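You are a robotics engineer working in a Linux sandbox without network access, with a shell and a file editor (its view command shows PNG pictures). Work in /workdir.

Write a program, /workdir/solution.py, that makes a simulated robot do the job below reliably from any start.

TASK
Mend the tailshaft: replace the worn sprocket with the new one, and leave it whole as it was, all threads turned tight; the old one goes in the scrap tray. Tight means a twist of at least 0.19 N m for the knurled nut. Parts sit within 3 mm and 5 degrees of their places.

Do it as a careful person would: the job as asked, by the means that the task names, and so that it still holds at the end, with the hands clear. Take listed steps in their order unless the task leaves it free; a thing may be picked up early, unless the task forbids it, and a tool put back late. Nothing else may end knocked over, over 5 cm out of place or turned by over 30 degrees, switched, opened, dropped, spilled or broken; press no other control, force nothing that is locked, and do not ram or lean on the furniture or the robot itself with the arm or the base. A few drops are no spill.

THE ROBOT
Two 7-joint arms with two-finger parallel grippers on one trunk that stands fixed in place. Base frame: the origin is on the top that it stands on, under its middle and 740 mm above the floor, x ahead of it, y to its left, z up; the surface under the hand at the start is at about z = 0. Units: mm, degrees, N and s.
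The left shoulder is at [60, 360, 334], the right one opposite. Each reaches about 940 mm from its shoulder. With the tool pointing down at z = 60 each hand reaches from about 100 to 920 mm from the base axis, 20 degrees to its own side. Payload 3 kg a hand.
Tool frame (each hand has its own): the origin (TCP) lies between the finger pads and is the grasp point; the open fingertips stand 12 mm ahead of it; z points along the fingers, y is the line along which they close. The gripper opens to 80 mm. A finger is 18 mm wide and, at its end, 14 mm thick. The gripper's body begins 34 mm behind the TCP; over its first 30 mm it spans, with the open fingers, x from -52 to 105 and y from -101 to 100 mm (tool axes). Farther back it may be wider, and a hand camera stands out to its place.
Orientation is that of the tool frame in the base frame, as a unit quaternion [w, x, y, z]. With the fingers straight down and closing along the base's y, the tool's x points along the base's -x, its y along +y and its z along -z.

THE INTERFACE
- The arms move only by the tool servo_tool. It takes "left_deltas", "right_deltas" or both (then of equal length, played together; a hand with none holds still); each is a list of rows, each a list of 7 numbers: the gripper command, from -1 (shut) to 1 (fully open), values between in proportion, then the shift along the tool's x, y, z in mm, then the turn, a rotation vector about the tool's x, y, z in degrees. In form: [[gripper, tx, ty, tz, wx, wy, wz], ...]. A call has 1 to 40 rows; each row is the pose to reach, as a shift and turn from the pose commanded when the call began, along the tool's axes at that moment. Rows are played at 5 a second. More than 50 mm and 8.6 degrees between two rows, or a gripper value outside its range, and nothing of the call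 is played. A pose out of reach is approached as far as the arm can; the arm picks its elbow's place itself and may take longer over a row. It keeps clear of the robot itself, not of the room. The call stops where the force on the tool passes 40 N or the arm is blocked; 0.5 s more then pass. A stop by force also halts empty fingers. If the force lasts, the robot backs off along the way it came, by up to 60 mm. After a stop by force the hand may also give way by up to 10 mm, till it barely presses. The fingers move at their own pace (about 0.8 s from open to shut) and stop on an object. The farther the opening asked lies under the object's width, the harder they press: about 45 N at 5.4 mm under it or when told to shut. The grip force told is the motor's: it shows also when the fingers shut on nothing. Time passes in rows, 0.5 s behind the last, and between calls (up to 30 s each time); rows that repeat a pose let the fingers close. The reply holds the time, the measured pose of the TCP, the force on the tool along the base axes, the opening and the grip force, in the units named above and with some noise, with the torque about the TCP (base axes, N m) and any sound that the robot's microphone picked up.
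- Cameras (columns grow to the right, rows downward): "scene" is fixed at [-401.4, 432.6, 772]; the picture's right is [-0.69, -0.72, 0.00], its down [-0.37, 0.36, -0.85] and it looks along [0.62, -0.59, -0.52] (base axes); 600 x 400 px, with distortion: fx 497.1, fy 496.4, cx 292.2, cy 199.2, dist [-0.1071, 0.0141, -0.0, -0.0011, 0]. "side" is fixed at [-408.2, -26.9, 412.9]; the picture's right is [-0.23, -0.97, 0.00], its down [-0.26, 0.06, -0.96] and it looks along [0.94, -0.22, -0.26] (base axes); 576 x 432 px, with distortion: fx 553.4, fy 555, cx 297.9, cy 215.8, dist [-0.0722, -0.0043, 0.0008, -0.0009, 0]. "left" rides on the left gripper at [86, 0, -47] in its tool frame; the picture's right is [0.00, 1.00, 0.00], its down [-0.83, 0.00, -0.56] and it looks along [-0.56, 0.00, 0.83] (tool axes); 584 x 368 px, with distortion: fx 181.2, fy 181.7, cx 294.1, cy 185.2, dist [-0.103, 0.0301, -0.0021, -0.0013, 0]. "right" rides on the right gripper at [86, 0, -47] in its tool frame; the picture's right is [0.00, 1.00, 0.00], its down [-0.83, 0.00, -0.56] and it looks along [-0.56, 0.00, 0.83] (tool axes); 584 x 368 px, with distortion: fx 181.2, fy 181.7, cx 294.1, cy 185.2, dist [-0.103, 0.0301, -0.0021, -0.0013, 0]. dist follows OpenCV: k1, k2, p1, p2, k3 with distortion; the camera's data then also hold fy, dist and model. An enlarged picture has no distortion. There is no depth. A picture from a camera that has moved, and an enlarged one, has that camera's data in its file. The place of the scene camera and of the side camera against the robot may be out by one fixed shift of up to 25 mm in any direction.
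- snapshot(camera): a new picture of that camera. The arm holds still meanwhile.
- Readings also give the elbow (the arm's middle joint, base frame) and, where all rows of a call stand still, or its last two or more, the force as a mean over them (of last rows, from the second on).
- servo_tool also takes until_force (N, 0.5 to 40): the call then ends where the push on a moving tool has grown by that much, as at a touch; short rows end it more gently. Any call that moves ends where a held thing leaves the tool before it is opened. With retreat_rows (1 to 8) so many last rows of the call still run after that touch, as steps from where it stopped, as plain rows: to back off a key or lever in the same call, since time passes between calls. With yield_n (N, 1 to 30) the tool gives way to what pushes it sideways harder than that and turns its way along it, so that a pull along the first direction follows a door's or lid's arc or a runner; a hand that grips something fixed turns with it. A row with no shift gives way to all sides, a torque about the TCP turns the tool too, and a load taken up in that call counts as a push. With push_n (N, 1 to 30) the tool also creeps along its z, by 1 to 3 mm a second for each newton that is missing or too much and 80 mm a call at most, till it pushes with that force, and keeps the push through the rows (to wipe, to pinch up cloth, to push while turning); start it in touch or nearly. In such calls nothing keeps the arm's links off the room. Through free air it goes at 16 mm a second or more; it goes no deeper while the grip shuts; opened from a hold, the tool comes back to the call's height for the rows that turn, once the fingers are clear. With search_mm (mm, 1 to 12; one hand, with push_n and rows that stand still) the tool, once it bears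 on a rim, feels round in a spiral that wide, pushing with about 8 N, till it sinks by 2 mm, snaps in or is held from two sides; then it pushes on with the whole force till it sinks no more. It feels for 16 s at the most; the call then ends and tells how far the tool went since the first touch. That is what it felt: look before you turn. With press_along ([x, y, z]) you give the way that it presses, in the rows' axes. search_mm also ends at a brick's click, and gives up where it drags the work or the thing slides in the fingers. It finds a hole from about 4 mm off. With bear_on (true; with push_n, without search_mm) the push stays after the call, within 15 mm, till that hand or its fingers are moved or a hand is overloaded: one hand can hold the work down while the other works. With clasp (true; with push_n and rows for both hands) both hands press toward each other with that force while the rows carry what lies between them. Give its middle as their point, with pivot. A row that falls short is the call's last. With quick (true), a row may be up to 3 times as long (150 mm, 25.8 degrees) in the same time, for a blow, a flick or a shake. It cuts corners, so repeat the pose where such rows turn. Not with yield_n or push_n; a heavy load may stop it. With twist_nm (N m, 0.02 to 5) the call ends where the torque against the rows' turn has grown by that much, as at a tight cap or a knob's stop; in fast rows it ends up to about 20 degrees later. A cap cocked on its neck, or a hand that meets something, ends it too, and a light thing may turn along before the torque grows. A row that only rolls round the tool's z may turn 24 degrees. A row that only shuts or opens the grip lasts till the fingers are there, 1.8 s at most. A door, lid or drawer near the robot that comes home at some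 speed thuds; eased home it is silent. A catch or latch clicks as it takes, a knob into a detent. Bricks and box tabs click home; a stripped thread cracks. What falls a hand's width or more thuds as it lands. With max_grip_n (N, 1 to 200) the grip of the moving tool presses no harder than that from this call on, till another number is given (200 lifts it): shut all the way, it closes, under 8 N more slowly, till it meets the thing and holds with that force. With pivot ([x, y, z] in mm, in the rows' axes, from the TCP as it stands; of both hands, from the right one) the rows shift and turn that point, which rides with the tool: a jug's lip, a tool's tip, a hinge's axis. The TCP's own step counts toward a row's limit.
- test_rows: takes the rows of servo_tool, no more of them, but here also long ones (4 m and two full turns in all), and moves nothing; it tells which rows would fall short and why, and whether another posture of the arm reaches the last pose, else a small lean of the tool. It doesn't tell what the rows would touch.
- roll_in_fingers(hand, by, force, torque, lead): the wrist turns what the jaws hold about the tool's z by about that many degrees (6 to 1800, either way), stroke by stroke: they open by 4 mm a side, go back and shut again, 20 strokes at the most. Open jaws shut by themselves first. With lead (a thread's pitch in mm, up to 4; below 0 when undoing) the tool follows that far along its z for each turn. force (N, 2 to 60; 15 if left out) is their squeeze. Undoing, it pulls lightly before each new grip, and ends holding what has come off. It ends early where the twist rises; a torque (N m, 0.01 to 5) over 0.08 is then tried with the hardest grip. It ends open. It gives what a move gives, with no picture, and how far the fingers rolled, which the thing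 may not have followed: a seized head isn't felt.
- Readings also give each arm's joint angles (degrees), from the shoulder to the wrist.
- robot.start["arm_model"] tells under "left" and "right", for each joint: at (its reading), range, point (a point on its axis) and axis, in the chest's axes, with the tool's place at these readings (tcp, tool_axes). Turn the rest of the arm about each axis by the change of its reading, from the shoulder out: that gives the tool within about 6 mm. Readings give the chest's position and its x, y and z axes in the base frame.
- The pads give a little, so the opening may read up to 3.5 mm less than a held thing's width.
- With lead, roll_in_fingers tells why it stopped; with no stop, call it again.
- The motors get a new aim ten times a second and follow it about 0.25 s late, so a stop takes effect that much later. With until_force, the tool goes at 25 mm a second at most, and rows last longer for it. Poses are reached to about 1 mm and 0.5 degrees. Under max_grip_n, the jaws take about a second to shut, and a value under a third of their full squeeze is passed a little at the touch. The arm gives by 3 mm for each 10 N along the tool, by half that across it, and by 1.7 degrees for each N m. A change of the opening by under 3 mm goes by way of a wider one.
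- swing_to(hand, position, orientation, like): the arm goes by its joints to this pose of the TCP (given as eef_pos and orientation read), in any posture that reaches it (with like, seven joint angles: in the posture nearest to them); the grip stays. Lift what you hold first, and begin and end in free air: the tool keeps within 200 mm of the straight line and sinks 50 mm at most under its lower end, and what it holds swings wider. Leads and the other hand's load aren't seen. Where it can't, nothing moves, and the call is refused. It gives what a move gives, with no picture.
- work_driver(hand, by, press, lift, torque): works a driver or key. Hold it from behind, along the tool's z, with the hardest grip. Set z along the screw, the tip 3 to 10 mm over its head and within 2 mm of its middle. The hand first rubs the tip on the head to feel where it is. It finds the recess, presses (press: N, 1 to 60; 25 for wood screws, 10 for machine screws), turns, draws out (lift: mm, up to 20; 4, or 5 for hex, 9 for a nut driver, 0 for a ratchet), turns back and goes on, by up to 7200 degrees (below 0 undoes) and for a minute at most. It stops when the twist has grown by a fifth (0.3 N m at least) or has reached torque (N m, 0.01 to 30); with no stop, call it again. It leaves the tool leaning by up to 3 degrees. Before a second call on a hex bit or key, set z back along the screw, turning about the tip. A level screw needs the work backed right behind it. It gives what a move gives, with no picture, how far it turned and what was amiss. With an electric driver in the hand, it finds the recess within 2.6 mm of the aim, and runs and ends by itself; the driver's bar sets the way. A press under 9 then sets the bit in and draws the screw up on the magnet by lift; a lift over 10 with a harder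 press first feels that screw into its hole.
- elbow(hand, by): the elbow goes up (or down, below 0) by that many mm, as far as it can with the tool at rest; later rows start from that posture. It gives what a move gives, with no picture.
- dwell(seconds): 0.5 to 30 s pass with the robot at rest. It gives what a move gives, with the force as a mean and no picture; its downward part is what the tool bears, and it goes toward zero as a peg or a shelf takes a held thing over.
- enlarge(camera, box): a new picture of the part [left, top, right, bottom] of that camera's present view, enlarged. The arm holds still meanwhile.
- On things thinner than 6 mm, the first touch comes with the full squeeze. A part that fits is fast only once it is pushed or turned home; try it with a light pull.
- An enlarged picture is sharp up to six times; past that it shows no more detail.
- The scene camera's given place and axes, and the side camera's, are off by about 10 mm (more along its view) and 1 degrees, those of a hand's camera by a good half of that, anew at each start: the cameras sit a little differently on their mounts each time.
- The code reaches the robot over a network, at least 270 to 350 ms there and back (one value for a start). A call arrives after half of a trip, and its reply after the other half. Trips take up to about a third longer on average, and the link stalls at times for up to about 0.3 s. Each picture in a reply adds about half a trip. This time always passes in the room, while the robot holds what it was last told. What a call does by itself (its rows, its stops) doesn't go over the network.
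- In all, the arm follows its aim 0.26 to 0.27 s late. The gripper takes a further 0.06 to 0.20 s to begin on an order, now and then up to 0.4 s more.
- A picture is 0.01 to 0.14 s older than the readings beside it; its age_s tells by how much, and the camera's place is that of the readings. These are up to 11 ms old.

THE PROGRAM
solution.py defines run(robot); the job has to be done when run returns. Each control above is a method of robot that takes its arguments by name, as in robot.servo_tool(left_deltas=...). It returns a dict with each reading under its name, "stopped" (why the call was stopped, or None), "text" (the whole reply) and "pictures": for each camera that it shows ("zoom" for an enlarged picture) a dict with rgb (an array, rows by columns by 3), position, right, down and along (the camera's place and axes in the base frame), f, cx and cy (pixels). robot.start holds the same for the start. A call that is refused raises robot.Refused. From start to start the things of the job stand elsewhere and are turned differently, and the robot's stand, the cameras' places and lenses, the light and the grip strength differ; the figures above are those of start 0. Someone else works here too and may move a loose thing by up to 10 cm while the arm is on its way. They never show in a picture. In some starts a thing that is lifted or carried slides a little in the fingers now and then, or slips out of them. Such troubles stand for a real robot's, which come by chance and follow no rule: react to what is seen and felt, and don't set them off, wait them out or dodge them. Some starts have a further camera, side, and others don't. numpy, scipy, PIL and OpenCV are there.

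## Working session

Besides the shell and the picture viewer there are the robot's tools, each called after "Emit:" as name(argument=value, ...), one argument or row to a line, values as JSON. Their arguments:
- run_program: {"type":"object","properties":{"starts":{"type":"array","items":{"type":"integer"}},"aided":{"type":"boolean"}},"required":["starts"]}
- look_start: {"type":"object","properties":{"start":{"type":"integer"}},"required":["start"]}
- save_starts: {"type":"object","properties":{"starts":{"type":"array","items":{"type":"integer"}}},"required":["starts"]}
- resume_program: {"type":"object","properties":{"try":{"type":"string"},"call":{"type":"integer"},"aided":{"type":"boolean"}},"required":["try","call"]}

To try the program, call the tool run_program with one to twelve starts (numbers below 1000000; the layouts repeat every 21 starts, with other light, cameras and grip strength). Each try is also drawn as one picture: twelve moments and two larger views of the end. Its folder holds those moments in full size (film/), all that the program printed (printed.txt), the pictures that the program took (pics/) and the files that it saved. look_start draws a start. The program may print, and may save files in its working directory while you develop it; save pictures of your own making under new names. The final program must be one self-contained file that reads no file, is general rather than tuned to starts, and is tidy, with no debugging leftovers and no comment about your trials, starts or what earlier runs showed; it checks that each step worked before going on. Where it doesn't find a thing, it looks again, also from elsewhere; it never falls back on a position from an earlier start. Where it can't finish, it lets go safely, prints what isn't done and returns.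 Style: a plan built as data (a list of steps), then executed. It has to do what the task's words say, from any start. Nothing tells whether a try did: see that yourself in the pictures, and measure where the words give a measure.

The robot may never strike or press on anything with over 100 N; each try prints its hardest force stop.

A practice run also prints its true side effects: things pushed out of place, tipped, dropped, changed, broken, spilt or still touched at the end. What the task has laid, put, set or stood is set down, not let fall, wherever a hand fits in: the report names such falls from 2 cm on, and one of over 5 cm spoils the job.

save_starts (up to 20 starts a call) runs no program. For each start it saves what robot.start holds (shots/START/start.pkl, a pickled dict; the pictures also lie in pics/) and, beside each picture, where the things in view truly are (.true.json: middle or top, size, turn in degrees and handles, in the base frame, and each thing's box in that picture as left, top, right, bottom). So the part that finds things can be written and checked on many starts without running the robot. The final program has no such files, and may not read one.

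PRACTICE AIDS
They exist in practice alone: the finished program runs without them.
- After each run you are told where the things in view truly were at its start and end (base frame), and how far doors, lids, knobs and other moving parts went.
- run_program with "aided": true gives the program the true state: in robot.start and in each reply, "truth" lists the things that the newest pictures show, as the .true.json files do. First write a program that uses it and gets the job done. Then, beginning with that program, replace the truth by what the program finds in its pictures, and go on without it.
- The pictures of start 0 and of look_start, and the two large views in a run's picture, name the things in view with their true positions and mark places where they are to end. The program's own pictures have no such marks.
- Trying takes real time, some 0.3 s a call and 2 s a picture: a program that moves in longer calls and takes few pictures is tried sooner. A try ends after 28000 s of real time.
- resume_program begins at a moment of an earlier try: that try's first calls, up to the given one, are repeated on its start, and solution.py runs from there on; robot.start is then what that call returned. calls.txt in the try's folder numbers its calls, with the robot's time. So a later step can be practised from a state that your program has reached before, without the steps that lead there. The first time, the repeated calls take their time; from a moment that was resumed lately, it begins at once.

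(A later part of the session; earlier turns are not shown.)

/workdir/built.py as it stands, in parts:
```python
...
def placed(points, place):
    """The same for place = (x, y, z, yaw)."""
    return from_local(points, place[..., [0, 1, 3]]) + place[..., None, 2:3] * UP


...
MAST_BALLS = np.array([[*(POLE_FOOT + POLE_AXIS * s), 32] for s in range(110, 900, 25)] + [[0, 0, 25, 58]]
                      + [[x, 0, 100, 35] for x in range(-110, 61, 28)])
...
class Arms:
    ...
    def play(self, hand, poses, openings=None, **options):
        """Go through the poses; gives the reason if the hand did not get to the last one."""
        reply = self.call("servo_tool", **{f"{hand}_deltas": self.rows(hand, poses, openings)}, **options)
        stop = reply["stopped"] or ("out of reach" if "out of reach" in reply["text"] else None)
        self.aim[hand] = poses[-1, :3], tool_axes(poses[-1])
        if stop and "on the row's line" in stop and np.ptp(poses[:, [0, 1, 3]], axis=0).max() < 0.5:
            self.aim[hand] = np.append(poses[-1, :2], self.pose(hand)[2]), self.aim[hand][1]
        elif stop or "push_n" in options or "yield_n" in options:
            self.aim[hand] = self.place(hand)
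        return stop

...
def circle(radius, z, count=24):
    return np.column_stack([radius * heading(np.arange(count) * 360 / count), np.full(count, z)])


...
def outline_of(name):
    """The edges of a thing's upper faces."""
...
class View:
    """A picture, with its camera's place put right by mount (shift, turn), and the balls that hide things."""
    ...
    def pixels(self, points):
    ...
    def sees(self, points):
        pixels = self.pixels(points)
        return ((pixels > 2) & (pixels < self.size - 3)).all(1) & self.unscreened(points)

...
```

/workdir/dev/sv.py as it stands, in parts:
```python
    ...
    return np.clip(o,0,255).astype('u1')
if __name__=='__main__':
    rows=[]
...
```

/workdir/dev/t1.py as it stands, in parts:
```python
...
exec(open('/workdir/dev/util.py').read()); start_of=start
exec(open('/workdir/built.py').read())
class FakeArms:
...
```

```bash
cd /workdir; cut -c1-200 runs/017_start5/log.txt | tail -n +176 | grep -v test_rows | sed 's/servo_tool/sv/; s/deltas=/n/; s/stopped in row/row/; s/(left hand)//' | awk '{t=$1+0; if (t<570 || t>655) print}'
```

```text
 247.8   #128 sv l n4 until_force=10 [399.5 -99.6 62.0 -179.8 0.0] w 43.7 F [0.1 -0.7 -0.7]  
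 247.8 ===== take the guide disc off
 247.8 pick guide disc left tilt 45 w 56.0 pose [216.2 -102.7 82.4 105.0 45.0] cost 3
 247.8 approach left [216.2 -102.7 82.4 105.0 45.0] rise 80 cost 3
 249.8   #129 swing_to l  [487.5 -87.6 204.7 168.9 -3.7] w 43.7 F [-0.6 0.5 0.0] q [54, 21, -6, 109, -8, 52, 42]  
 251.9   #130 swing_to l  [215.3 -103.2 162.7 104.8 44.7] w 43.7 F [0.0 -0.9 0.7] q [73, 30, 0, 102, -2, 93, -2]  
 253.7   #132 sv l n1 [215.8 -102.7 162.4 105.1 44.8] w 72.2 F [0.1 -0.3 0.3]  
 258.0   #133 sv l n10 until_force=5 [217.1 -102.8 82.3 105.1 44.8] w 72.2 F [-0.3 0.6 0.5]  
 260.0   #134 sv l n1 max_grip_n=30.0 [216.2 -103.1 82.4 105.0 44.8] w 54.5 F [0.2 -0.3 0.5]  
 264.1   #135 sv l n8 until_force=15 [216.0 -102.2 162.8 105.0 44.8] w 54.5 F [-0.7 0.0 -0.5]  
 264.1 set_down ('bench',)
 264.1 approach left [299.4 157.6 16.4 75.0 45.0] rise 40 cost 12
 265.6   #136 swing_to l  [212.9 -83.6 192.6 97.6 40.5] w 54.5 F [0.5 -0.6 -0.4] q [69, 21, 6, 111, -11, 89, 0]  
 267.8   #137 swing_to l  [299.4 157.3 56.9 75.0 44.9] w 54.5 F [0.2 -0.4 -0.3] q [57, 16, -2, 150, -41, 55, -14]  
 271.0   #139 sv l n5 until_force=3 [298.2 159.1 16.4 75.0 45.0] w 54.5 F [-0.3 -0.9 0.6] STOP row 5 : touch 
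 272.3   #140 sv l n1 [299.0 158.6 16.2 75.0 45.0] w 72.2 F [0.3 0.3 0.0]  
 274.8   #141 sv l n5 until_force=10 [299.3 158.9 55.5 75.0 45.0] w 72.2 F [-0.6 -0.4 0.2]  
 274.8 ===== lay the worn sprocket in the scrap tray
 274.8 pick worn sprocket left tilt 45 w 70.0 pose [216.8 -102.5 59.3 120.0 45.0] cost 3
 274.8 approach left [216.8 -102.5 59.3 120.0 45.0] rise 108 cost 3
 277.0   #142 swing_to l  [272.1 -51.8 210.8 98.0 31.5] w 72.2 F [0.3 -0.1 0.2] q [61, 12, 8, 120, -15, 78, -4]  
 278.7   #143 swing_to l  [216.2 -103.0 167.6 119.8 45.1] w 72.2 F [-0.6 0.4 -0.1] q [66, 30, 3, 102, 5, 93, 7]  
 280.3   #145 sv l n1 [216.7 -102.1 167.4 119.9 45.1] w 80.0 F [0.5 0.5 0.4]  
 285.9   #146 sv l n12 until_force=5 [216.9 -102.6 59.4 119.9 45.1] w 80.0 F [-0.5 0.6 -0.5]  
 287.9   #147 sv l n1 max_grip_n=30.0 [216.8 -102.3 59.5 119.8 44.9] w 69.3 F [1.3 0.8 0.3]  
 293.1   #148 sv l n11 until_force=15 [216.4 -102.0 167.6 119.8 44.9] w 69.3 F [-0.1 -0.2 -0.5]  
 293.1 set_down ('bench',)
 293.1 approach left [320.6 -82.4 21.3 105.0 45.0] rise 40 cost 19
 294.6   #149 swing_to l  [290.9 -105.0 176.1 123.9 38.2] w 69.3 F [-0.1 1.0 -1.5] q [64, 29, -2, 100, 5, 89, 4]  
 296.1   #150 swing_to l  [320.4 -82.5 61.5 105.0 45.2] w 69.3 F [-0.3 -0.2 -0.7] q [64, 44, -2, 95, -8, 86, -9]  
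 299.4   #152 sv l n5 until_force=3 [320.9 -81.8 21.2 105.0 45.2] w 69.3 F [0.3 -0.7 0.7] STOP row 5 : touch 
 300.7   #153 sv l n1 [320.8 -81.7 21.1 105.0 45.2] w 80.1 F [-0.9 0.4 -0.2]  
 303.1   #154 sv l n5 until_force=10 [320.3 -81.6 61.6 105.0 45.2] w 80.1 F [0.2 0.4 -0.2]  
 303.1 pick worn sprocket left tilt 0 w 41.4 pose [320.0 -80.0 33.2 155.0 0.0] cost 4
 303.1 approach left [320.0 -80.0 33.2 155.0 0.0] rise 40 cost 4
 305.8   #155 swing_to l  [319.9 -79.6 73.1 155.0 -0.2] w 80.1 F [0.2 -0.8 0.1] q [59, 21, 0, 135, 0, 24, 34]  
 307.7   #157 sv l n1 [320.0 -79.8 73.1 155.0 -0.0] w 57.0 F [-0.7 0.1 0.7]  
 307.7   #158 enlarge l  pic 10  
 307.7     match worn sprocket from [320.0 -80.0 0.0 75.0] -> [320.6 -79.3 0.0 74.7] q 0.52 true [320.0, -79.0, 14.0] yaw -105.0 tilt 0
 311.3   #159 sv l n6 until_force=5 [320.6 -79.7 32.6 154.5 -0.0] w 57.0 F [0.3 -0.6 -0.1]  
 313.3   #160 sv l n1 max_grip_n=30.0 [320.8 -79.4 32.4 154.5 -0.0] w 40.6 F [0.0 0.4 0.2]  
 315.8   #161 sv l n4 until_force=15 [320.0 -79.6 72.5 154.5 -0.0] w 40.6 F [-0.3 0.0 -0.2]  
 315.8 set_down ('scrap tray',)
 315.8 approach left [273.5 -332.5 37.2 150.0 0.0] rise 50 cost 3
 317.1   #162 swing_to l  [320.1 -79.9 113.6 154.5 -0.1] w 40.6 F [0.7 -0.3 -0.4] q [59, 16, 1, 135, 0, 29, 34]  
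 319.7   #163 swing_to l  [273.2 -332.3 87.0 150.1 0.0] w 40.6 F [0.7 1.4 0.1] q [73, 48, 0, 82, 0, 49, 43]  
 319.7   #165 snapshot l  pic 11  
 323.9   #166 sv l n6 until_force=3 [274.3 -331.7 36.6 150.1 0.0] w 40.6 F [-0.4 -0.1 0.3] STOP row 6 : touch 
 325.1   #167 sv l n1 [274.3 -331.6 36.5 150.1 0.0] w 57.5 F [-0.3 0.8 -0.6]  
 328.1   #168 sv l n6 until_force=10 [273.0 -333.0 88.1 150.1 0.0] w 57.5 F [0.2 -0.6 -0.1]  
 328.1 confirm ('worn sprocket',)
 328.1   #169 enlarge l  pic 12  
 328.1     match worn sprocket from [273.5 -332.5 4.0 70.0] -> [274.4 -331.7 4.5 70.0] q 0.54 true [274.0, -331.0, 18.0] yaw -109.0 tilt 0
 328.1 ===== put the new sprocket on
 328.1 pick new sprocket left tilt 45 w 70.0 pose [197.4 52.7 21.3 183.6 45.0] cost 8
 328.1 approach left [197.4 52.7 21.3 183.6 45.0] rise 40 cost 8
 331.7   #170 swing_to l  [367.6 -14.0 183.4 -167.8 28.0] w 57.5 F [-0.2 0.4 0.1] q [44, 8, -2, 131, 33, 57, 31]  cpu 0.5
 334.0   #171 swing_to l  [197.9 52.3 62.5 -176.5 45.2] w 57.5 F [-0.3 -0.7 0.1] q [46, 17, 5, 147, 43, 55, 17]  
 336.8   #173 sv l n1 [197.3 52.9 61.2 -176.5 45.2] w 80.4 F [-0.1 0.5 0.3]  
 336.8   #174 enlarge l  pic 13  
 336.8     match new sprocket from [194.9 52.6 0.0 -26.4] -> [201.0 50.5 0.0 -25.5] q 0.63 true [200.0, 51.0, 14.0] yaw -117.0 tilt 0
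 336.8 pick new sprocket left tilt 45 w 70.0 pose [203.5 50.7 21.3 184.5 45.0] cost 6
 336.8 approach left [203.5 50.7 21.3 184.5 45.0] rise 40 cost 6
 338.9   #175 swing_to l  [203.4 50.9 61.3 -175.5 45.2] w 80.4 F [0.2 0.0 0.7] q [45, 17, 5, 147, 43, 55, 17]  cpu 0.6
 340.3   #177 sv l n1 [203.1 50.8 61.4 -175.5 45.2] w 80.4 F [0.3 0.6 0.6]  
 340.3   #178 enlarge l  pic 14  
 340.3     match new sprocket from [201.0 50.5 0.0 -25.5] -> [201.1 50.7 0.2 -28.3] q 0.64 true [200.0, 51.0, 14.0] yaw -117.0 tilt 0
 343.9   #179 sv l n6 until_force=5 [205.3 51.3 20.8 -178.2 45.2] w 80.4 F [-0.8 0.3 -0.5]  
 345.7   #180 sv l n1 max_grip_n=30.0 [205.3 51.2 20.9 -178.3 45.2] w 69.3 F [0.1 -0.4 -0.5]  
 348.2   #181 sv l n4 until_force=15 [204.4 51.3 61.0 -178.3 45.2] w 69.3 F [0.5 0.7 -1.1]  
 348.2 slide_on ()
 348.2 approach left [216.8 -102.5 59.3 480.0 45.0] rise 108 cost 3
 350.1   #182 swing_to l  [241.3 -29.7 232.5 173.4 47.3] w 69.3 F [-0.3 -0.5 -0.1] q [46, 7, 5, 128, 33, 83, 27]  
 351.9   #183 swing_to l  [217.0 -102.0 167.4 120.2 45.2] w 69.3 F [-0.1 -0.4 0.7] q [66, 30, 3, 102, 5, 93, 7]  
 356.3   #185 sv l n11 until_force=4 [216.4 -102.4 98.0 120.1 45.2] w 69.3 F [-0.2 -1.7 -0.6] STOP row 8 : touch 
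 356.3 feel_in ('left',)
 373.4   #186 sv l n2 push_n=8 search_mm=4 [217.6 -104.1 58.9 118.4 45.6] w 69.3 F [-0.2 -0.6 1.0] STOP row 2 : it sank and bears again, or is held from two sides; 
 374.9   #187 sv l n1 until_force=4 [217.6 -104.3 58.9 118.4 45.4] w 69.3 F [-0.3 -0.6 0.7] STOP row 1 : touch 
 376.2   #188 sv l n1 [217.6 -104.3 58.9 118.4 45.6] w 80.1 F [-0.3 0.0 0.2]  
 381.4   #189 sv l n11 until_force=10 [218.0 -103.7 167.6 118.5 45.5] w 80.1 F [0.1 -0.4 -0.1]  
 381.4 confirm ('new sprocket',)
 381.4   #190 enlarge l  pic 15  
 381.4     match new sprocket from [215.6 -100.3 38.0 90.0] -> [215.9 -100.2 38.0 88.0] q 0.44 true [215.0, -100.0, 52.0] yaw -180.0 tilt 0
 381.4     match new sprocket from [215.6 -100.3 75.5 90.0] -> [217.4 -99.1 75.5 67.1] q 0.18 true [215.0, -100.0, 52.0] yaw -180.0 tilt 0
 381.4     match new sprocket from [215.6 -100.3 130.0 90.0] -> [214.7 -101.9 130.0 122.7] q 0.09 true [215.0, -100.0, 52.0] yaw -180.0 tilt 0
 381.4 ===== put the guide disc on
 381.4 pick guide disc left tilt 45 w 56.0 pose [299.4 157.6 16.4 75.0 45.0] cost 10
 381.4 approach left [299.4 157.6 16.4 75.0 45.0] rise 40 cost 10
 383.6   #191 swing_to l  [217.0 -104.1 208.1 118.6 45.4] w 80.1 F [-0.5 -0.1 -0.9] q [64, 27, 6, 100, 4, 98, 8]  
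 386.1   #192 swing_to l  [299.0 157.7 56.6 75.1 44.9] w 80.1 F [0.7 0.0 0.0] q [56, 16, -1, 150, -41, 55, -14]  
 387.8   #194 sv l n1 [299.0 157.5 56.5 75.3 44.9] w 72.0 F [0.2 -0.6 0.3]  
 387.8   #195 enlarge l  pic 16  
 387.8     match guide disc from [300.0 160.0 0.0 60.0] -> [297.5 167.7 -10.7 47.7] q 0.09 true [252.0, 204.0, 6.0] yaw -119.0 tilt 0
 387.8 search ('guide disc',)
 387.8   #196 snapshot l  pic 17  
 387.8     sightings scrap tray 1 views ['[80.0 -380.0 0.0 0.0] 0.00', '[80.0 -320.0 0.0 0.0] 0.00', '[95.0 -275.0 0.0 0.0] 0.00', '[110.0 -440.0 0.0 0.0] 0.00'] 
 387.8     sightings guide disc 1 views ['[255.3 203.1 0.0 0.0] 0.86', '[75.2 208.2 0.0 0.0] 0.77', '[154.8 453.8 0.0 0.0] 0.77', '[169.5 453.2 0.0 0.0] 0.77'] true [252.0, 204.0, 6.0] yaw -119.0 tilt
 387.8   #197 enlarge l  pic 18  
 387.8     match guide disc from [255.3 203.1 0.0 0.0] -> [252.6 204.3 -1.6 -29.4] q 0.68 true [252.0, 204.0, 6.0] yaw -119.0 tilt 0
 387.8 pick guide disc left tilt 45 w 56.0 pose [253.9 201.6 16.4 105.6 45.0] cost 8
 387.8 approach left [253.9 201.6 16.4 105.6 45.0] rise 40 cost 8
 392.0   #198 swing_to l  [253.5 201.5 57.0 105.6 44.8] w 72.0 F [-0.5 -0.6 1.2] q [43, 14, 6, 154, -22, 57, -5]  cpu 0.5
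 393.5   #200 sv l n1 [253.6 201.5 56.8 105.6 44.9] w 72.0 F [0.5 -0.3 0.8]  
 393.5   #201 enlarge l  pic 19  
 393.5     match guide disc from [253.2 204.0 0.0 -29.4] -> [252.8 203.7 -1.3 -29.3] q 0.74 true [252.0, 204.0, 6.0] yaw -119.0 tilt 0
 396.9   #202 sv l n6 until_force=5 [253.3 201.3 15.8 105.6 44.9] w 72.0 F [-1.0 -0.2 0.3]  
 398.7   #203 sv l n1 max_grip_n=30.0 [253.3 201.3 15.9 105.6 44.9] w 55.2 F [-0.7 0.2 -0.2]  
 401.2   #204 sv l n4 until_force=15 [252.5 201.9 57.3 105.6 44.9] w 55.2 F [-0.1 0.3 -0.3]  
 401.2 slide_on ()
 401.2 approach left [217.3 -102.1 82.4 495.0 45.0] rise 80 cost 3
 403.9   #205 swing_to l  [216.4 -102.5 202.4 135.0 44.9] w 55.2 F [0.3 -0.2 -0.2] q [64, 25, 2, 104, 14, 94, 16]  
 405.1   #206 swing_to l  [216.9 -102.0 162.2 134.9 44.9] w 55.2 F [0.2 0.4 -0.4] q [63, 28, 2, 105, 13, 89, 15]  
 409.9   #208 sv l n9 until_force=4 [217.6 -102.0 81.8 134.9 44.9] w 55.2 F [0.2 -0.5 1.0] STOP row 9 : touch 
 411.3   #209 sv l n1 [217.6 -101.9 81.7 134.9 44.9] w 72.1 F [-0.3 -0.1 -0.5]  
 415.5   #210 sv l n9 until_force=10 [218.1 -101.9 163.1 135.0 44.8] w 72.1 F [-0.6 1.1 0.1]  
 415.5 confirm ('guide disc',)
 415.5   #211 enlarge l  pic 20  
 415.5     match guide disc from [215.6 -100.3 66.0 90.0] -> [215.8 -100.2 66.0 42.6] q 0.41 true [215.0, -100.0, 72.0] yaw -90.0 tilt 0
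 415.5     match guide disc from [215.6 -100.3 75.5 90.0] -> [215.3 -102.0 75.5 91.3] q 0.28 true [215.0, -100.0, 72.0] yaw -90.0 tilt 0
 415.5     match guide disc from [215.6 -100.3 130.0 90.0] -> [215.7 -104.2 130.0 80.4] q 0.18 true [215.0, -100.0, 72.0] yaw -90.0 tilt 0
 415.5 ===== put the spacer sleeve on
 415.5 pick spacer sleeve left tilt 0 w 28.0 pose [400.0 -100.0 20.5 200.0 0.0] cost 14
 415.5 approach left [400.0 -100.0 20.5 200.0 0.0] rise 40 cost 14
 418.7   #212 swing_to l  [400.3 -99.7 60.5 -159.9 -0.0] w 72.1 F [-0.1 -1.5 -0.2] q [54, 30, 0, 122, 0, 28, 73]  
 420.4   #214 sv l n1 [400.0 -99.8 60.4 -160.0 -0.1] w 43.9 F [0.2 -0.4 0.5]  
 420.4   #215 enlarge l  pic 21  
 420.4     match spacer sleeve from [400.0 -100.0 0.0 75.0] -> [401.9 -101.3 -2.1 75.0] q 0.55 true [400.0, -102.0, 8.0] yaw -106.0 tilt 0
 423.7   #216 sv l n6 until_force=5 [400.1 -101.6 20.2 -160.0 -0.0] w 43.9 F [0.5 0.2 0.1]  
 425.1   #217 sv l n1 max_grip_n=30.0 [400.1 -101.6 20.2 -160.0 -0.1] w 26.6 F [0.7 1.0 0.2]  
 427.6   #218 sv l n4 until_force=15 [400.2 -102.4 61.4 -160.0 -0.1] w 26.6 F [0.3 0.7 -0.5]  
 427.6 slide_on ()
 427.6 approach left [215.6 -100.3 98.5 545.0 0.0] rise 68 cost 1
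 429.1   #219 swing_to l  [399.7 -101.7 141.4 -160.0 -0.0] w 26.6 F [0.7 -1.2 -0.8] q [54, 20, 0, 122, 0, 38, 74]  
 430.7   #220 swing_to l  [215.3 -100.3 167.0 -174.8 0.0] w 26.6 F [-0.7 -0.2 0.0] q [68, 5, 3, 140, 0, 35, 77]  
 435.1   #222 sv l n7 until_force=4 [215.2 -100.6 98.3 -174.8 0.1] w 26.6 F [0.4 0.0 0.2] STOP row 7 : touch 
 436.4   #223 sv l n1 [215.2 -100.6 98.2 -174.8 0.1] w 43.6 F [-0.7 0.5 -0.6]  
 439.9   #224 sv l n7 until_force=10 [216.1 -100.0 165.5 -174.8 0.1] w 43.6 F [0.2 -0.3 -0.5]  
 439.9 confirm ('spacer sleeve',)
 439.9   #225 enlarge l  pic 22  
 439.9     match spacer sleeve from [215.6 -100.3 78.0 90.0] -> [217.2 -96.7 78.0 90.0] q 0.20 true [215.0, -101.0, 86.0] yaw -121.0 tilt 0
 439.9     match spacer sleeve from [215.6 -100.3 130.0 90.0] -> [218.2 -103.9 130.0 90.0] q 0.13 true [215.0, -101.0, 86.0] yaw -121.0 tilt 0
 439.9 search ('spacer sleeve',)
 439.9   #226 snapshot l  pic 23  
 439.9     sightings scrap tray 1 views ['[267.5 -335.0 0.0 68.9] 0.79', '[230.8 -426.5 0.0 60.9] 0.69', '[254.2 -388.7 0.0 69.7] 0.52', '[181.3 -401.6 0.0 14.8] 0.40'] true [276.0, -343.0, 15.0] yaw 
 439.9     sightings spacer sleeve 1 views ['[448.3 506.2 0.0 0.0] 0.87', '[460.0 507.0 0.0 0.0] 0.87', '[474.8 505.7 0.0 0.0] 0.87', '[495.1 504.9 0.0 0.0] 0.87'] true [215.0, -101.0, 86.0] yaw -121.
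 439.9   #227 enlarge l  pic 24  
 439.9     match spacer sleeve from [448.3 506.2 0.0 0.0] -> [443.2 520.6 -4.1 0.0] q 0.08 true [215.0, -101.0, 86.0] yaw -121.0 tilt 0
 439.9   #228 enlarge l  pic 25  
 439.9     match spacer sleeve from [460.0 507.0 0.0 0.0] -> [447.7 479.8 8.9 0.0] q 0.08 true [215.0, -101.0, 86.0] yaw -121.0 tilt 0
 439.9   #229 enlarge l  pic 26  
 439.9     match spacer sleeve from [474.8 505.7 0.0 0.0] -> [492.0 542.5 -11.2 0.0] q 0.08 true [215.0, -101.0, 86.0] yaw -121.0 tilt 0
 439.9   #230 enlarge l  pic 27  
 439.9     match spacer sleeve from [495.1 504.9 0.0 0.0] -> [484.3 487.7 6.2 0.0] q 0.08 true [215.0, -101.0, 86.0] yaw -121.0 tilt 0
 439.9   #231 enlarge l  pic 28  
 439.9     match spacer sleeve from [215.6 -100.3 78.0 90.0] -> [215.6 -101.0 78.0 90.0] q 0.30 true [215.0, -101.0, 86.0] yaw -121.0 tilt 0
 439.9     match spacer sleeve from [215.6 -100.3 130.0 90.0] -> [219.0 -103.9 130.0 90.0] q 0.11 true [215.0, -101.0, 86.0] yaw -121.0 tilt 0
 439.9 approach left [215.6 -160.3 230.0 180.0 30.0] rise 0 cost 3
 446.2   #232 swing_to l  [215.4 -160.3 229.8 179.8 29.9] w 43.6 F [-0.6 0.0 -0.2] q [67, 13, -2, 117, 30, 67, 49]  
 446.2   #233 snapshot l  pic 29  
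 446.2     sightings scrap tray 1 views ['[274.2 -336.5 0.0 70.9] 0.82', '[266.2 -351.1 0.0 71.4] 0.57', '[238.4 -422.8 0.0 65.5] 0.38', '[374.5 -328.5 0.0 172.5] 0.37'] true [276.0, -343.0, 15.0] yaw
 446.2     sightings spacer sleeve 1 views ['[331.2 350.0 0.0 0.0] 0.83', '[372.0 -684.6 0.0 0.0] 0.83', '[388.8 -685.5 0.0 0.0] 0.83', '[114.0 -658.1 0.0 0.0] 0.82'] true [215.0, -101.0, 86.0] yaw -1
 446.2   #234 enlarge l  pic 30  
 446.2     match spacer sleeve from [215.6 -100.3 78.0 90.0] -> [215.4 -101.5 78.0 90.0] q 0.32 true [215.0, -101.0, 86.0] yaw -121.0 tilt 0
 446.2     match spacer sleeve from [215.6 -100.3 130.0 90.0] -> [216.4 -96.7 130.0 90.0] q 0.01 true [215.0, -101.0, 86.0] yaw -121.0 tilt 0
 446.2 approach left [275.6 -100.3 300.0 120.0 30.0] rise 0 cost 3
 449.7   #235 swing_to l  [275.5 -100.1 299.9 119.9 30.0] w 43.6 F [-0.4 -0.3 1.0] q [64, 14, 0, 103, 2, 93, 4]  
 449.7   #236 snapshot l  pic 31  
 449.7     sightings scrap tray 1 views ['[290.0 -335.5 0.0 105.9] 0.55', '[338.8 -354.6 0.0 141.9] 0.51', '[377.0 -338.8 0.0 0.9] 0.48', '[286.2 -361.8 0.0 92.4] 0.47'] true [276.0, -343.0, 15.0] yaw
 449.7     sightings spacer sleeve 1 views ['[589.4 462.8 0.0 0.0] 0.82', '[601.8 451.8 0.0 0.0] 0.82', '[615.0 440.6 0.0 0.0] 0.82', '[630.5 425.5 0.0 0.0] 0.82'] true [215.0, -101.0, 86.0] yaw -121.
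 449.7   #237 enlarge l  pic 32  
 449.7     match spacer sleeve from [215.6 -100.3 78.0 90.0] -> [215.2 -100.9 78.0 90.0] q 0.41 true [215.0, -101.0, 86.0] yaw -121.0 tilt 0
 449.7     match spacer sleeve from [215.6 -100.3 130.0 90.0] -> [217.4 -102.3 130.0 90.0] q 0.11 true [215.0, -101.0, 86.0] yaw -121.0 tilt 0
 449.7 ===== put the shaft bearing on
 449.7 pick shaft bearing left tilt 0 w 35.0 pose [340.0 60.0 13.5 450.0 0.0] cost 6
 449.7 approach left [340.0 60.0 13.5 450.0 0.0] rise 40 cost 6
 454.2   #238 swing_to l  [340.3 59.5 53.3 89.9 0.0] w 43.6 F [-1.0 0.4 0.2] q [47, 15, 0, 153, 0, 12, -43]  
 455.8   #240 sv l n1 [340.0 59.8 53.1 89.9 0.1] w 50.8 F [-0.3 0.5 -0.4]  
 455.8   #241 enlarge l  pic 33  
 455.8     match shaft bearing from [340.0 60.0 0.0 120.0] -> [340.5 55.7 -3.9 120.0] q 0.76 true [340.0, 60.0, 6.0] yaw -60.0 tilt 0
 459.1   #242 sv l n6 until_force=5 [340.5 58.9 13.9 89.9 0.2] w 50.8 F [-0.2 0.8 -0.3]  
 460.9   #243 sv l n1 max_grip_n=30.0 [340.4 58.9 14.0 89.9 0.2] w 34.2 F [-0.1 0.1 0.4]  
 463.3   #244 sv l n4 until_force=15 [340.1 59.7 53.7 89.9 0.1] w 34.2 F [0.1 -0.2 -0.2]  
 463.3 slide_on ()
 463.3 approach left [215.6 -100.3 107.5 765.0 0.0] rise 52 cost 1
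 465.3   #245 swing_to l  [215.3 -100.4 199.8 44.7 -0.1] w 34.2 F [0.6 0.2 0.1] q [66, 1, 6, 139, 0, 40, -64]  
 466.5   #246 swing_to l  [216.0 -100.4 159.3 44.9 -0.1] w 34.2 F [0.0 0.8 -0.2] q [65, 6, 6, 140, -1, 34, -63]  
 469.6   #248 sv l n6 until_force=4 [215.3 -100.4 126.6 44.9 -0.2] w 34.2 F [-1.2 0.8 -1.2] STOP row 5 : touch 
 469.6 feel_in ('left',)
 477.9   #249 sv l n2 push_n=8 search_mm=4 [213.8 -100.8 108.0 45.0 0.2] w 34.2 F [0.0 0.6 0.7] STOP row 2 : it sank and bears again, or is held from two sides; the
 479.2   #250 sv l n1 until_force=4 [213.9 -100.8 108.0 45.0 0.2] w 34.2 F [0.8 0.0 0.9] STOP row 1 : touch 
 480.4   #251 sv l n1 [213.9 -100.8 107.9 45.0 0.2] w 51.5 F [-0.5 -0.7 -0.3]  
 483.4   #252 sv l n6 until_force=10 [214.6 -100.2 159.7 45.0 0.2] w 51.5 F [0.6 -0.2 0.2]  
 483.4 confirm ('shaft bearing',)
 483.4   #253 enlarge l  pic 34  
 483.4     match shaft bearing from [215.6 -100.3 94.0 90.0] -> [214.2 -97.8 94.0 90.0] q 0.23 true [215.0, -100.0, 100.0] yaw -105.0 tilt 0
 483.4     match shaft bearing from [215.6 -100.3 130.0 90.0] -> [216.4 -100.5 130.0 90.0] q 0.07 true [215.0, -100.0, 100.0] yaw -105.0 tilt 0
 483.4 search ('shaft bearing',)
 483.4   #254 snapshot l  pic 35  
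 483.4     sightings scrap tray 1 views ['[273.7 -335.9 0.0 70.5] 0.66', '[278.8 -319.2 0.0 71.7] 0.64', '[270.5 -348.5 0.0 76.1] 0.54', '[201.5 -404.0 0.0 27.2] 0.41'] true [276.0, -343.0, 15.0] yaw 
 483.4     sightings shaft bearing 1 views ['[154.5 -312.1 0.0 0.0] 0.83', '[0.8 -148.6 0.0 0.0] 0.82', '[6.0 -179.9 0.0 0.0] 0.82', '[9.8 -165.4 0.0 0.0] 0.82'] true [215.0, -100.0, 100.0] yaw -105.0
 483.4   #255 enlarge l  pic 36  
 483.4     match shaft bearing from [215.6 -100.3 94.0 90.0] -> [214.2 -97.8 94.0 90.0] q 0.23 true [215.0, -100.0, 100.0] yaw -105.0 tilt 0
 483.4     match shaft bearing from [215.6 -100.3 130.0 90.0] -> [216.4 -100.5 130.0 90.0] q 0.06 true [215.0, -100.0, 100.0] yaw -105.0 tilt 0
 483.4 approach left [275.6 -100.3 230.0 150.0 30.0] rise 0 cost 6
 488.5   #256 swing_to l  [275.6 -99.8 230.2 150.0 30.0] w 51.5 F [-0.6 0.6 0.0] q [63, 15, -4, 112, 16, 80, 22]  
 488.5   #257 snapshot l  pic 37  
 488.5     sightings scrap tray 1 views ['[274.2 -335.0 0.0 70.5] 0.76', '[344.3 -373.1 0.0 66.2] 0.55', '[266.8 -412.2 0.0 161.8] 0.54', '[336.5 -414.5 0.0 179.4] 0.47'] true [276.0, -343.0, 15.0] ya
 488.5     sightings shaft bearing 1 views ['[314.7 -225.3 0.0 0.0] 0.82', '[68.9 -594.2 0.0 0.0] 0.80', '[80.0 -602.1 0.0 0.0] 0.80', '[95.7 -613.1 0.0 0.0] 0.80'] true [215.0, -100.0, 100.0] yaw -10
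 488.5   #258 enlarge l  pic 38  
 488.5     match shaft bearing from [215.6 -100.3 94.0 90.0] -> [215.9 -101.2 94.0 90.0] q 0.44 true [215.0, -100.0, 100.0] yaw -105.0 tilt 0
 488.5     match shaft bearing from [215.6 -100.3 130.0 90.0] -> [218.2 -100.3 130.0 90.0] q 0.29 true [215.0, -100.0, 100.0] yaw -105.0 tilt 0
 488.5 ===== put the thrust collar on
 488.5 pick thrust collar left tilt 0 w 26.0 pose [360.0 -200.0 13.5 200.0 0.0] cost 4
 488.5 approach left [360.0 -200.0 13.5 200.0 0.0] rise 40 cost 4
 492.5   #259 swing_to l  [360.3 -199.7 52.9 -160.1 -0.0] w 51.5 F [-0.3 0.4 0.5] q [62, 39, 0, 107, 0, 35, 82]  
 494.1   #261 sv l n1 [359.9 -200.0 53.3 -160.2 0.1] w 42.3 F [-0.4 -0.1 0.3]  
 494.1   #262 enlarge l  pic 39  
 494.1     match thrust collar from [360.0 -200.0 0.0 150.0] -> [362.8 -200.2 -2.3 150.0] q 0.65 true [360.0, -200.0, 4.0] yaw -31.0 tilt 0
 497.4   #263 sv l n6 until_force=5 [360.5 -200.8 14.0 -160.2 0.1] w 42.3 F [0.2 -0.1 0.8]  
 498.9   #264 sv l n1 max_grip_n=30.0 [360.6 -200.8 13.5 -160.2 0.1] w 24.7 F [-0.1 0.2 0.9]  
 501.4   #265 sv l n4 until_force=15 [360.0 -200.6 54.7 -160.2 0.1] w 25.0 F [0.6 -0.6 -0.2]  
 501.4 slide_on ()
 501.4 approach left [215.6 -100.3 119.5 170.0 0.0] rise 40 cost 2
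 502.9   #266 swing_to l  [361.1 -200.4 135.3 -160.2 0.1] w 25.0 F [0.0 0.0 -0.1] q [61, 30, 0, 108, 0, 43, 82]  
 504.9   #267 swing_to l  [215.4 -99.9 159.7 170.0 0.1] w 25.0 F [0.2 0.7 -0.6] q [69, 6, 2, 140, 0, 34, 62]  
 507.8   #269 sv l n5 until_force=4 [215.5 -99.7 125.0 170.1 -0.0] w 25.0 F [-0.9 0.6 0.3] STOP row 5 : touch 
 507.8 feel_in ('left',)
 513.7   #270 sv l n2 push_n=8 search_mm=4 [214.5 -100.1 119.6 170.2 -0.4] w 25.0 F [-0.3 -0.1 0.8] STOP row 2 : it sank and bears again, or is held from two sides;
 514.8   #271 sv l n1 until_force=4 [214.5 -100.1 119.6 170.2 -0.4] w 25.0 F [0.5 0.0 2.7]  
 516.1   #272 sv l n1 [213.7 -99.4 118.5 170.2 -0.4] w 42.0 F [-1.1 0.4 0.8]  
 518.6   #273 sv l n5 until_force=10 [213.8 -99.8 158.9 170.2 -0.4] w 42.0 F [-0.5 0.0 -0.6]  
 518.6 confirm ('thrust collar',)
 518.6   #274 enlarge l  pic 40  
 518.6     match thrust collar from [215.6 -100.3 106.0 90.0] -> [215.9 -101.0 106.0 90.0] q 0.31 true [215.0, -100.0, 110.0] yaw -61.0 tilt 0
 518.6     match thrust collar from [215.6 -100.3 130.0 90.0] -> [213.1 -101.6 130.0 90.0] q 0.05 true [215.0, -100.0, 110.0] yaw -61.0 tilt 0
 518.6 search ('thrust collar',)
 518.6   #275 snapshot l  pic 41  
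 518.6     sightings scrap tray 1 views ['[269.9 -335.6 0.0 65.8] 0.71', '[299.0 -349.5 0.0 67.3] 0.48', '[230.0 -423.5 0.0 60.5] 0.46', '[295.2 -407.0 0.0 22.0] 0.34'] true [276.0, -343.0, 15.0] yaw 
 518.6     sightings thrust collar 1 views ['[555.6 -717.2 0.0 0.0] 0.86', '[588.8 -696.2 0.0 0.0] 0.86', '[597.5 -702.8 0.0 0.0] 0.85', '[621.3 -677.9 0.0 0.0] 0.85'] true [215.0, -100.0, 110.0] yaw 
 518.6   #276 enlarge l  pic 42  
 518.6     match thrust collar from [588.8 -696.2 0.0 0.0] -> [623.7 -748.3 -14.3 0.0] q 0.10 true [215.0, -100.0, 110.0] yaw -61.0 tilt 0
 518.6   #277 enlarge l  pic 43  
 518.6     match thrust collar from [555.6 -717.2 0.0 0.0] -> [585.3 -748.7 -14.3 0.0] q 0.10 true [215.0, -100.0, 110.0] yaw -61.0 tilt 0
 518.6   #278 enlarge l  pic 44  
 518.6     match thrust collar from [621.3 -677.9 0.0 0.0] -> [644.3 -694.3 -9.7 0.0] q 0.02 true [215.0, -100.0, 110.0] yaw -61.0 tilt 0
 518.6   #279 enlarge l  pic 45  
 518.6     match thrust collar from [597.5 -702.8 0.0 0.0] -> [596.7 -687.1 4.4 0.0] q 0.11 true [215.0, -100.0, 110.0] yaw -61.0 tilt 0
 518.6   #280 enlarge l  pic 46  
 518.6     match thrust collar from [215.6 -100.3 106.0 90.0] -> [215.7 -101.0 106.0 90.0] q 0.31 true [215.0, -100.0, 110.0] yaw -61.0 tilt 0
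 518.6     match thrust collar from [215.6 -100.3 130.0 90.0] -> [212.9 -101.6 130.0 90.0] q 0.05 true [215.0, -100.0, 110.0] yaw -61.0 tilt 0
 518.6 approach left [215.6 -100.3 230.0 180.0 30.0] rise 0 cost 3
 524.9   #281 swing_to l  [215.4 -100.7 229.4 180.0 29.7] w 42.0 F [-0.2 0.1 0.2] q [60, 5, 3, 128, 29, 65, 46]  
 524.9   #282 snapshot l  pic 47  
 524.9     sightings scrap tray 1 views ['[272.0 -338.0 0.0 70.5] 0.84', '[271.5 -348.5 0.0 75.8] 0.57', '[299.2 -351.5 0.0 66.4] 0.48', '[235.0 -423.3 0.0 63.4] 0.38'] true [276.0, -343.0, 15.0] yaw 
 524.9     sightings thrust collar 1 views ['[200.0 415.0 0.0 0.0] 0.80', '[236.8 420.0 0.0 0.0] 0.80', '[251.2 -625.0 0.0 0.0] 0.80', '[278.2 424.8 0.0 0.0] 0.80'] true [215.0, -100.0, 110.0] yaw -61
 524.9   #283 enlarge l  pic 48  
 524.9     match thrust collar from [215.6 -100.3 106.0 90.0] -> [216.1 -100.3 106.0 90.0] q 0.55 true [215.0, -100.0, 110.0] yaw -61.0 tilt 0
 524.9     match thrust collar from [215.6 -100.3 130.0 90.0] -> [212.3 -101.0 130.0 90.0] q 0.40 true [215.0, -100.0, 110.0] yaw -61.0 tilt 0
 524.9 ===== put the knurled nut on
 524.9 pick knurled nut left tilt 0 w 36.0 pose [380.0 -20.0 13.5 170.0 0.0] cost 3
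 524.9 approach left [380.0 -20.0 13.5 170.0 0.0] rise 40 cost 3
 528.6   #284 swing_to l  [380.3 -20.4 53.1 169.9 0.1] w 42.0 F [-0.2 -0.7 0.7] q [50, 23, 0, 137, 0, 20, 40]  
 530.5   #286 sv l n1 [380.4 -20.5 53.4 170.0 0.0] w 51.9 F [0.0 -0.2 -1.1]  
 530.5   #287 enlarge l  pic 49  
 530.5     match knurled nut from [380.0 -20.0 0.0 165.0] -> [382.2 -20.0 -2.8 165.0] q 0.70 true [380.0, -19.0, 8.0] yaw -23.0 tilt 0
 533.8   #288 sv l n6 until_force=5 [380.1 -20.0 13.9 170.0 0.0] w 51.9 F [0.8 -0.2 0.2]  
 535.3   #289 sv l n1 max_grip_n=30.0 [380.1 -20.0 14.1 170.0 0.0] w 34.4 F [-0.3 0.2 0.1]  
 537.8   #290 sv l n4 until_force=15 [378.8 -20.2 54.3 170.0 0.0] w 34.4 F [-0.5 0.0 -0.6]  
 537.8 start_nut ()
 537.8 approach left [215.6 -100.3 138.2 120.0 0.0] rise 21 cost 30
 539.5   #291 swing_to l  [378.0 -20.5 133.7 170.0 0.1] w 34.4 F [0.6 0.0 -0.3] q [50, 11, 0, 138, 0, 31, 40]  
 541.4   #292 swing_to l  [215.5 -100.6 160.1 120.0 0.1] w 34.4 F [0.5 0.5 0.2] q [57, 6, 14, 140, -3, 34, 13]  
 543.8   #294 sv l n5 [215.9 -100.3 159.8 -156.5 -0.1] w 34.4 F [-0.2 -0.2 0.3]  
 545.6   #295 sv l n3 until_force=3 [215.8 -100.1 142.6 -155.9 -0.1] w 34.3 F [-0.7 1.3 -0.5] STOP row 3 : touch 
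 545.6 feel_in ('left',)
 551.5   #296 sv l n2 push_n=8 search_mm=4 [215.0 -99.6 139.2 -155.6 -0.2] w 34.3 F [0.4 0.6 0.6] STOP row 2 : it sank and bears again, or is held from two sides; t
 554.7   #297 sv l n9 push_n=4 [214.6 -100.4 138.5 35.7 -0.1] w 34.3 F [-4.1 0.6 4.0]  
 556.0   #298 sv l n1 until_force=4 [214.5 -100.4 138.5 35.6 -0.1] w 34.3 F [0.8 -0.7 -0.2] STOP row 1 : touch 
 557.0   #299 sv l n1 until_force=20 [214.6 -100.4 138.5 36.0 -0.1] w 34.3 F [-3.5 0.3 0.7]  
 558.3   #300 sv l n1 [216.0 -100.1 138.4 36.0 -0.1] w 51.3 F [0.5 -0.5 -0.3]  
 560.1   #301 sv l n3 until_force=10 [216.0 -99.7 159.9 36.0 -0.1] w 51.3 F [0.4 -0.3 0.2]  
 560.1 ===== tighten the knurled nut
 560.1 approach left [215.6 -100.3 137.9 30.0 0.0] rise 22 cost 30
 561.4   #302 swing_to l  [215.3 -100.3 159.5 29.8 -0.1] w 51.3 F [0.6 0.7 -0.5] q [45, 7, 26, 140, -5, 34, -75]  
 563.4   #304 sv l n1 [215.5 -100.1 159.6 29.9 -0.1] w 47.2 F [-0.8 0.7 0.3]  
 565.2   #305 sv l n3 until_force=5 [215.6 -101.0 137.7 29.9 -0.1] w 47.2 F [0.3 0.0 -0.3]  
 566.2   #306 sv l n1 [215.3 -100.8 138.0 29.9 -0.1] w 47.2 F [1.2 0.6 -0.6]  
 568.1   #307 sv l n5 [215.7 -100.7 137.8 114.3 -0.2] w 47.2 F [-0.1 0.6 0.1]  
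 656.0   #345 sv l n9 twist_nm=0.12 [214.9 -99.9 129.9 -54.3 -0.2] w 35.8 F [-2.5 0.7 0.4]  
 657.3   #346 sv l n1 [216.1 -100.7 130.5 -54.0 -0.1] w 47.7 F [-1.1 1.1 -0.7]  
 659.9   #347 sv l n9 [215.6 -100.0 130.4 114.5 -0.1] w 47.7 F [1.0 0.0 -0.5]  
 661.8   #348 sv l n1 max_grip_n=12 [215.1 -100.0 129.8 114.1 -0.1] w 35.4 F [-0.3 0.8 -0.4]  
 665.8   #349 sv l n9 twist_nm=0.12 [215.5 -100.4 128.9 -54.3 -0.1] w 35.2 F [-0.6 0.1 -0.1]  
 667.8   #350 sv l n1 [215.6 -100.7 128.9 -54.3 0.0] w 48.3 F [0.4 0.0 0.3]  
 670.5   #351 sv l n9 [215.2 -100.0 128.7 114.2 0.0] w 48.3 F [-0.1 0.0 -0.9]  
 679.3   #352 roll_in_fingers l by=150.0 force=25 lead=1.75 torque=0.3 [215.1 -100.1 128.0 -35.9 0.0] w 54.2 F [0.4 -0.8 -0.2] rolled 150.0 q7 -131  
 680.6   #353 sv l n1 [215.1 -100.1 127.9 -35.9 0.0] w 48.1 F [-0.1 0.2 -0.5]  
 683.2   #354 sv l n8 [215.2 -100.5 127.5 114.3 0.1] w 48.1 F [-1.0 1.4 0.0]  
 696.7   #355 roll_in_fingers l by=150.0 force=25 lead=1.75 torque=0.3 [215.1 -100.7 127.2 96.2 0.2] w 53.6 F [1.1 0.8 0.3] rolled 11.0 q7 -6 STOP the twist at the wrist rose to the torque asked for 
 698.9   #356 sv l n4 until_force=10 [214.7 -100.7 159.7 96.2 0.0] w 53.6 F [-0.2 0.2 -0.7]  
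 698.9 confirm ('knurled nut',)
 698.9   #357 enlarge l  pic 50  
 698.9     match knurled nut from [215.6 -100.3 114.5 90.0] -> [215.6 -100.1 114.5 90.0] q 0.46 true [215.0, -100.0, 122.0] yaw -6.0 tilt 0
 698.9     match knurled nut from [215.6 -100.3 124.7 90.0] -> [213.2 -97.6 124.7 90.0] q -0.01 true [215.0, -100.0, 122.0] yaw -6.0 tilt 0
 698.9     match knurled nut from [215.6 -100.3 130.0 90.0] -> [216.7 -103.6 130.0 90.0] q 0.04 true [215.0, -100.0, 122.0] yaw -6.0 tilt 0
 702.5   #358 swing_to l  [477.6 268.2 521.5 171.1 15.6] w 53.6 F [-0.2 0.0 0.1] q [23, -12, -8, 102, -5, 106, 7]  
 702.5 end {'scrap tray': '[272.0 -338.0 0.0 70.5]', 'tailshaft': '[215.6 -100.3 0.0 90.0]', 'worn sprocket': '[274.7 -331.8 4.0 70.0]', 'new sprocket': '[215.6 -100.3 38.0 88.0]', 'guide disc': '[215
```

```bash
cd /workdir
cat > dev/pv.py <<'EOF'
# usage: python3 dev/pv.py log.pkl cols width i j k ...   -> viz/a.png with the matched outlines
import sys,pickle
exec(open('/workdir/built.py').read())
np.set_printoptions(precision=1,suppress=True,linewidth=160)
def load(f):
    L=pickle.load(open(f,'rb'))
    for e in L['pics']:
        if e['pic']['rgb'].ndim<3: e['pic']['rgb']=cv2.imdecode(e['pic']['rgb'],1)
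    return L
def view_of(e):
    v=View(e['pic'],np.zeros(6),e.get('screens',MAST_BALLS))
    if 'campos' in e: v.position,v.axes=e['campos'],e['camaxes']
    return v
def tile(e,i,w,marks=True,gamma=0.7):
    im=(255*(e['pic']['rgb'][...,::-1]/255.)**gamma).astype('u1').copy(); v=view_of(e)
    if e['matches'] and marks:
        n,p0,p,q,a=max(e['matches'],key=lambda m:m[3]); P=placed(outline_of(n)[:,:3],p)
        for u,s in zip(v.pixels(P),v.sees(P)): cv2.circle(im,tuple(np.clip(u,-9,9999).round().astype(int).tolist()),2,(0,255,0) if s else (0,0,255),-1)
        cv2.putText(im,f'{n} {q:.2f}',(60,25),0,.8,(0,255,255),2)
    cv2.putText(im,str(i),(5,25),0,.8,(0,255,255),2)
    return cv2.resize(im,(w,int(w*368/584)),interpolation=cv2.INTER_AREA)
def montage(T,cols,out='/workdir/viz/a.png'):
    T=T+[0*T[0]]*(-len(T)%cols); cv2.imwrite(out,np.vstack([np.hstack(T[i:i+cols]) for i in range(0,len(T),cols)]))
if __name__=='__main__' and len(sys.argv)>4:
    L=load(sys.argv[1]); montage([tile(L['pics'][int(i)],i,int(sys.argv[3])) for i in sys.argv[4:]],int(sys.argv[2]))
EOF
python3 dev/pv.py data/full_17.pkl 4 460 21 33 39 49 22 34 40 50 32 38 48 20 15 10 13 19
```

```text
(no output)
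```

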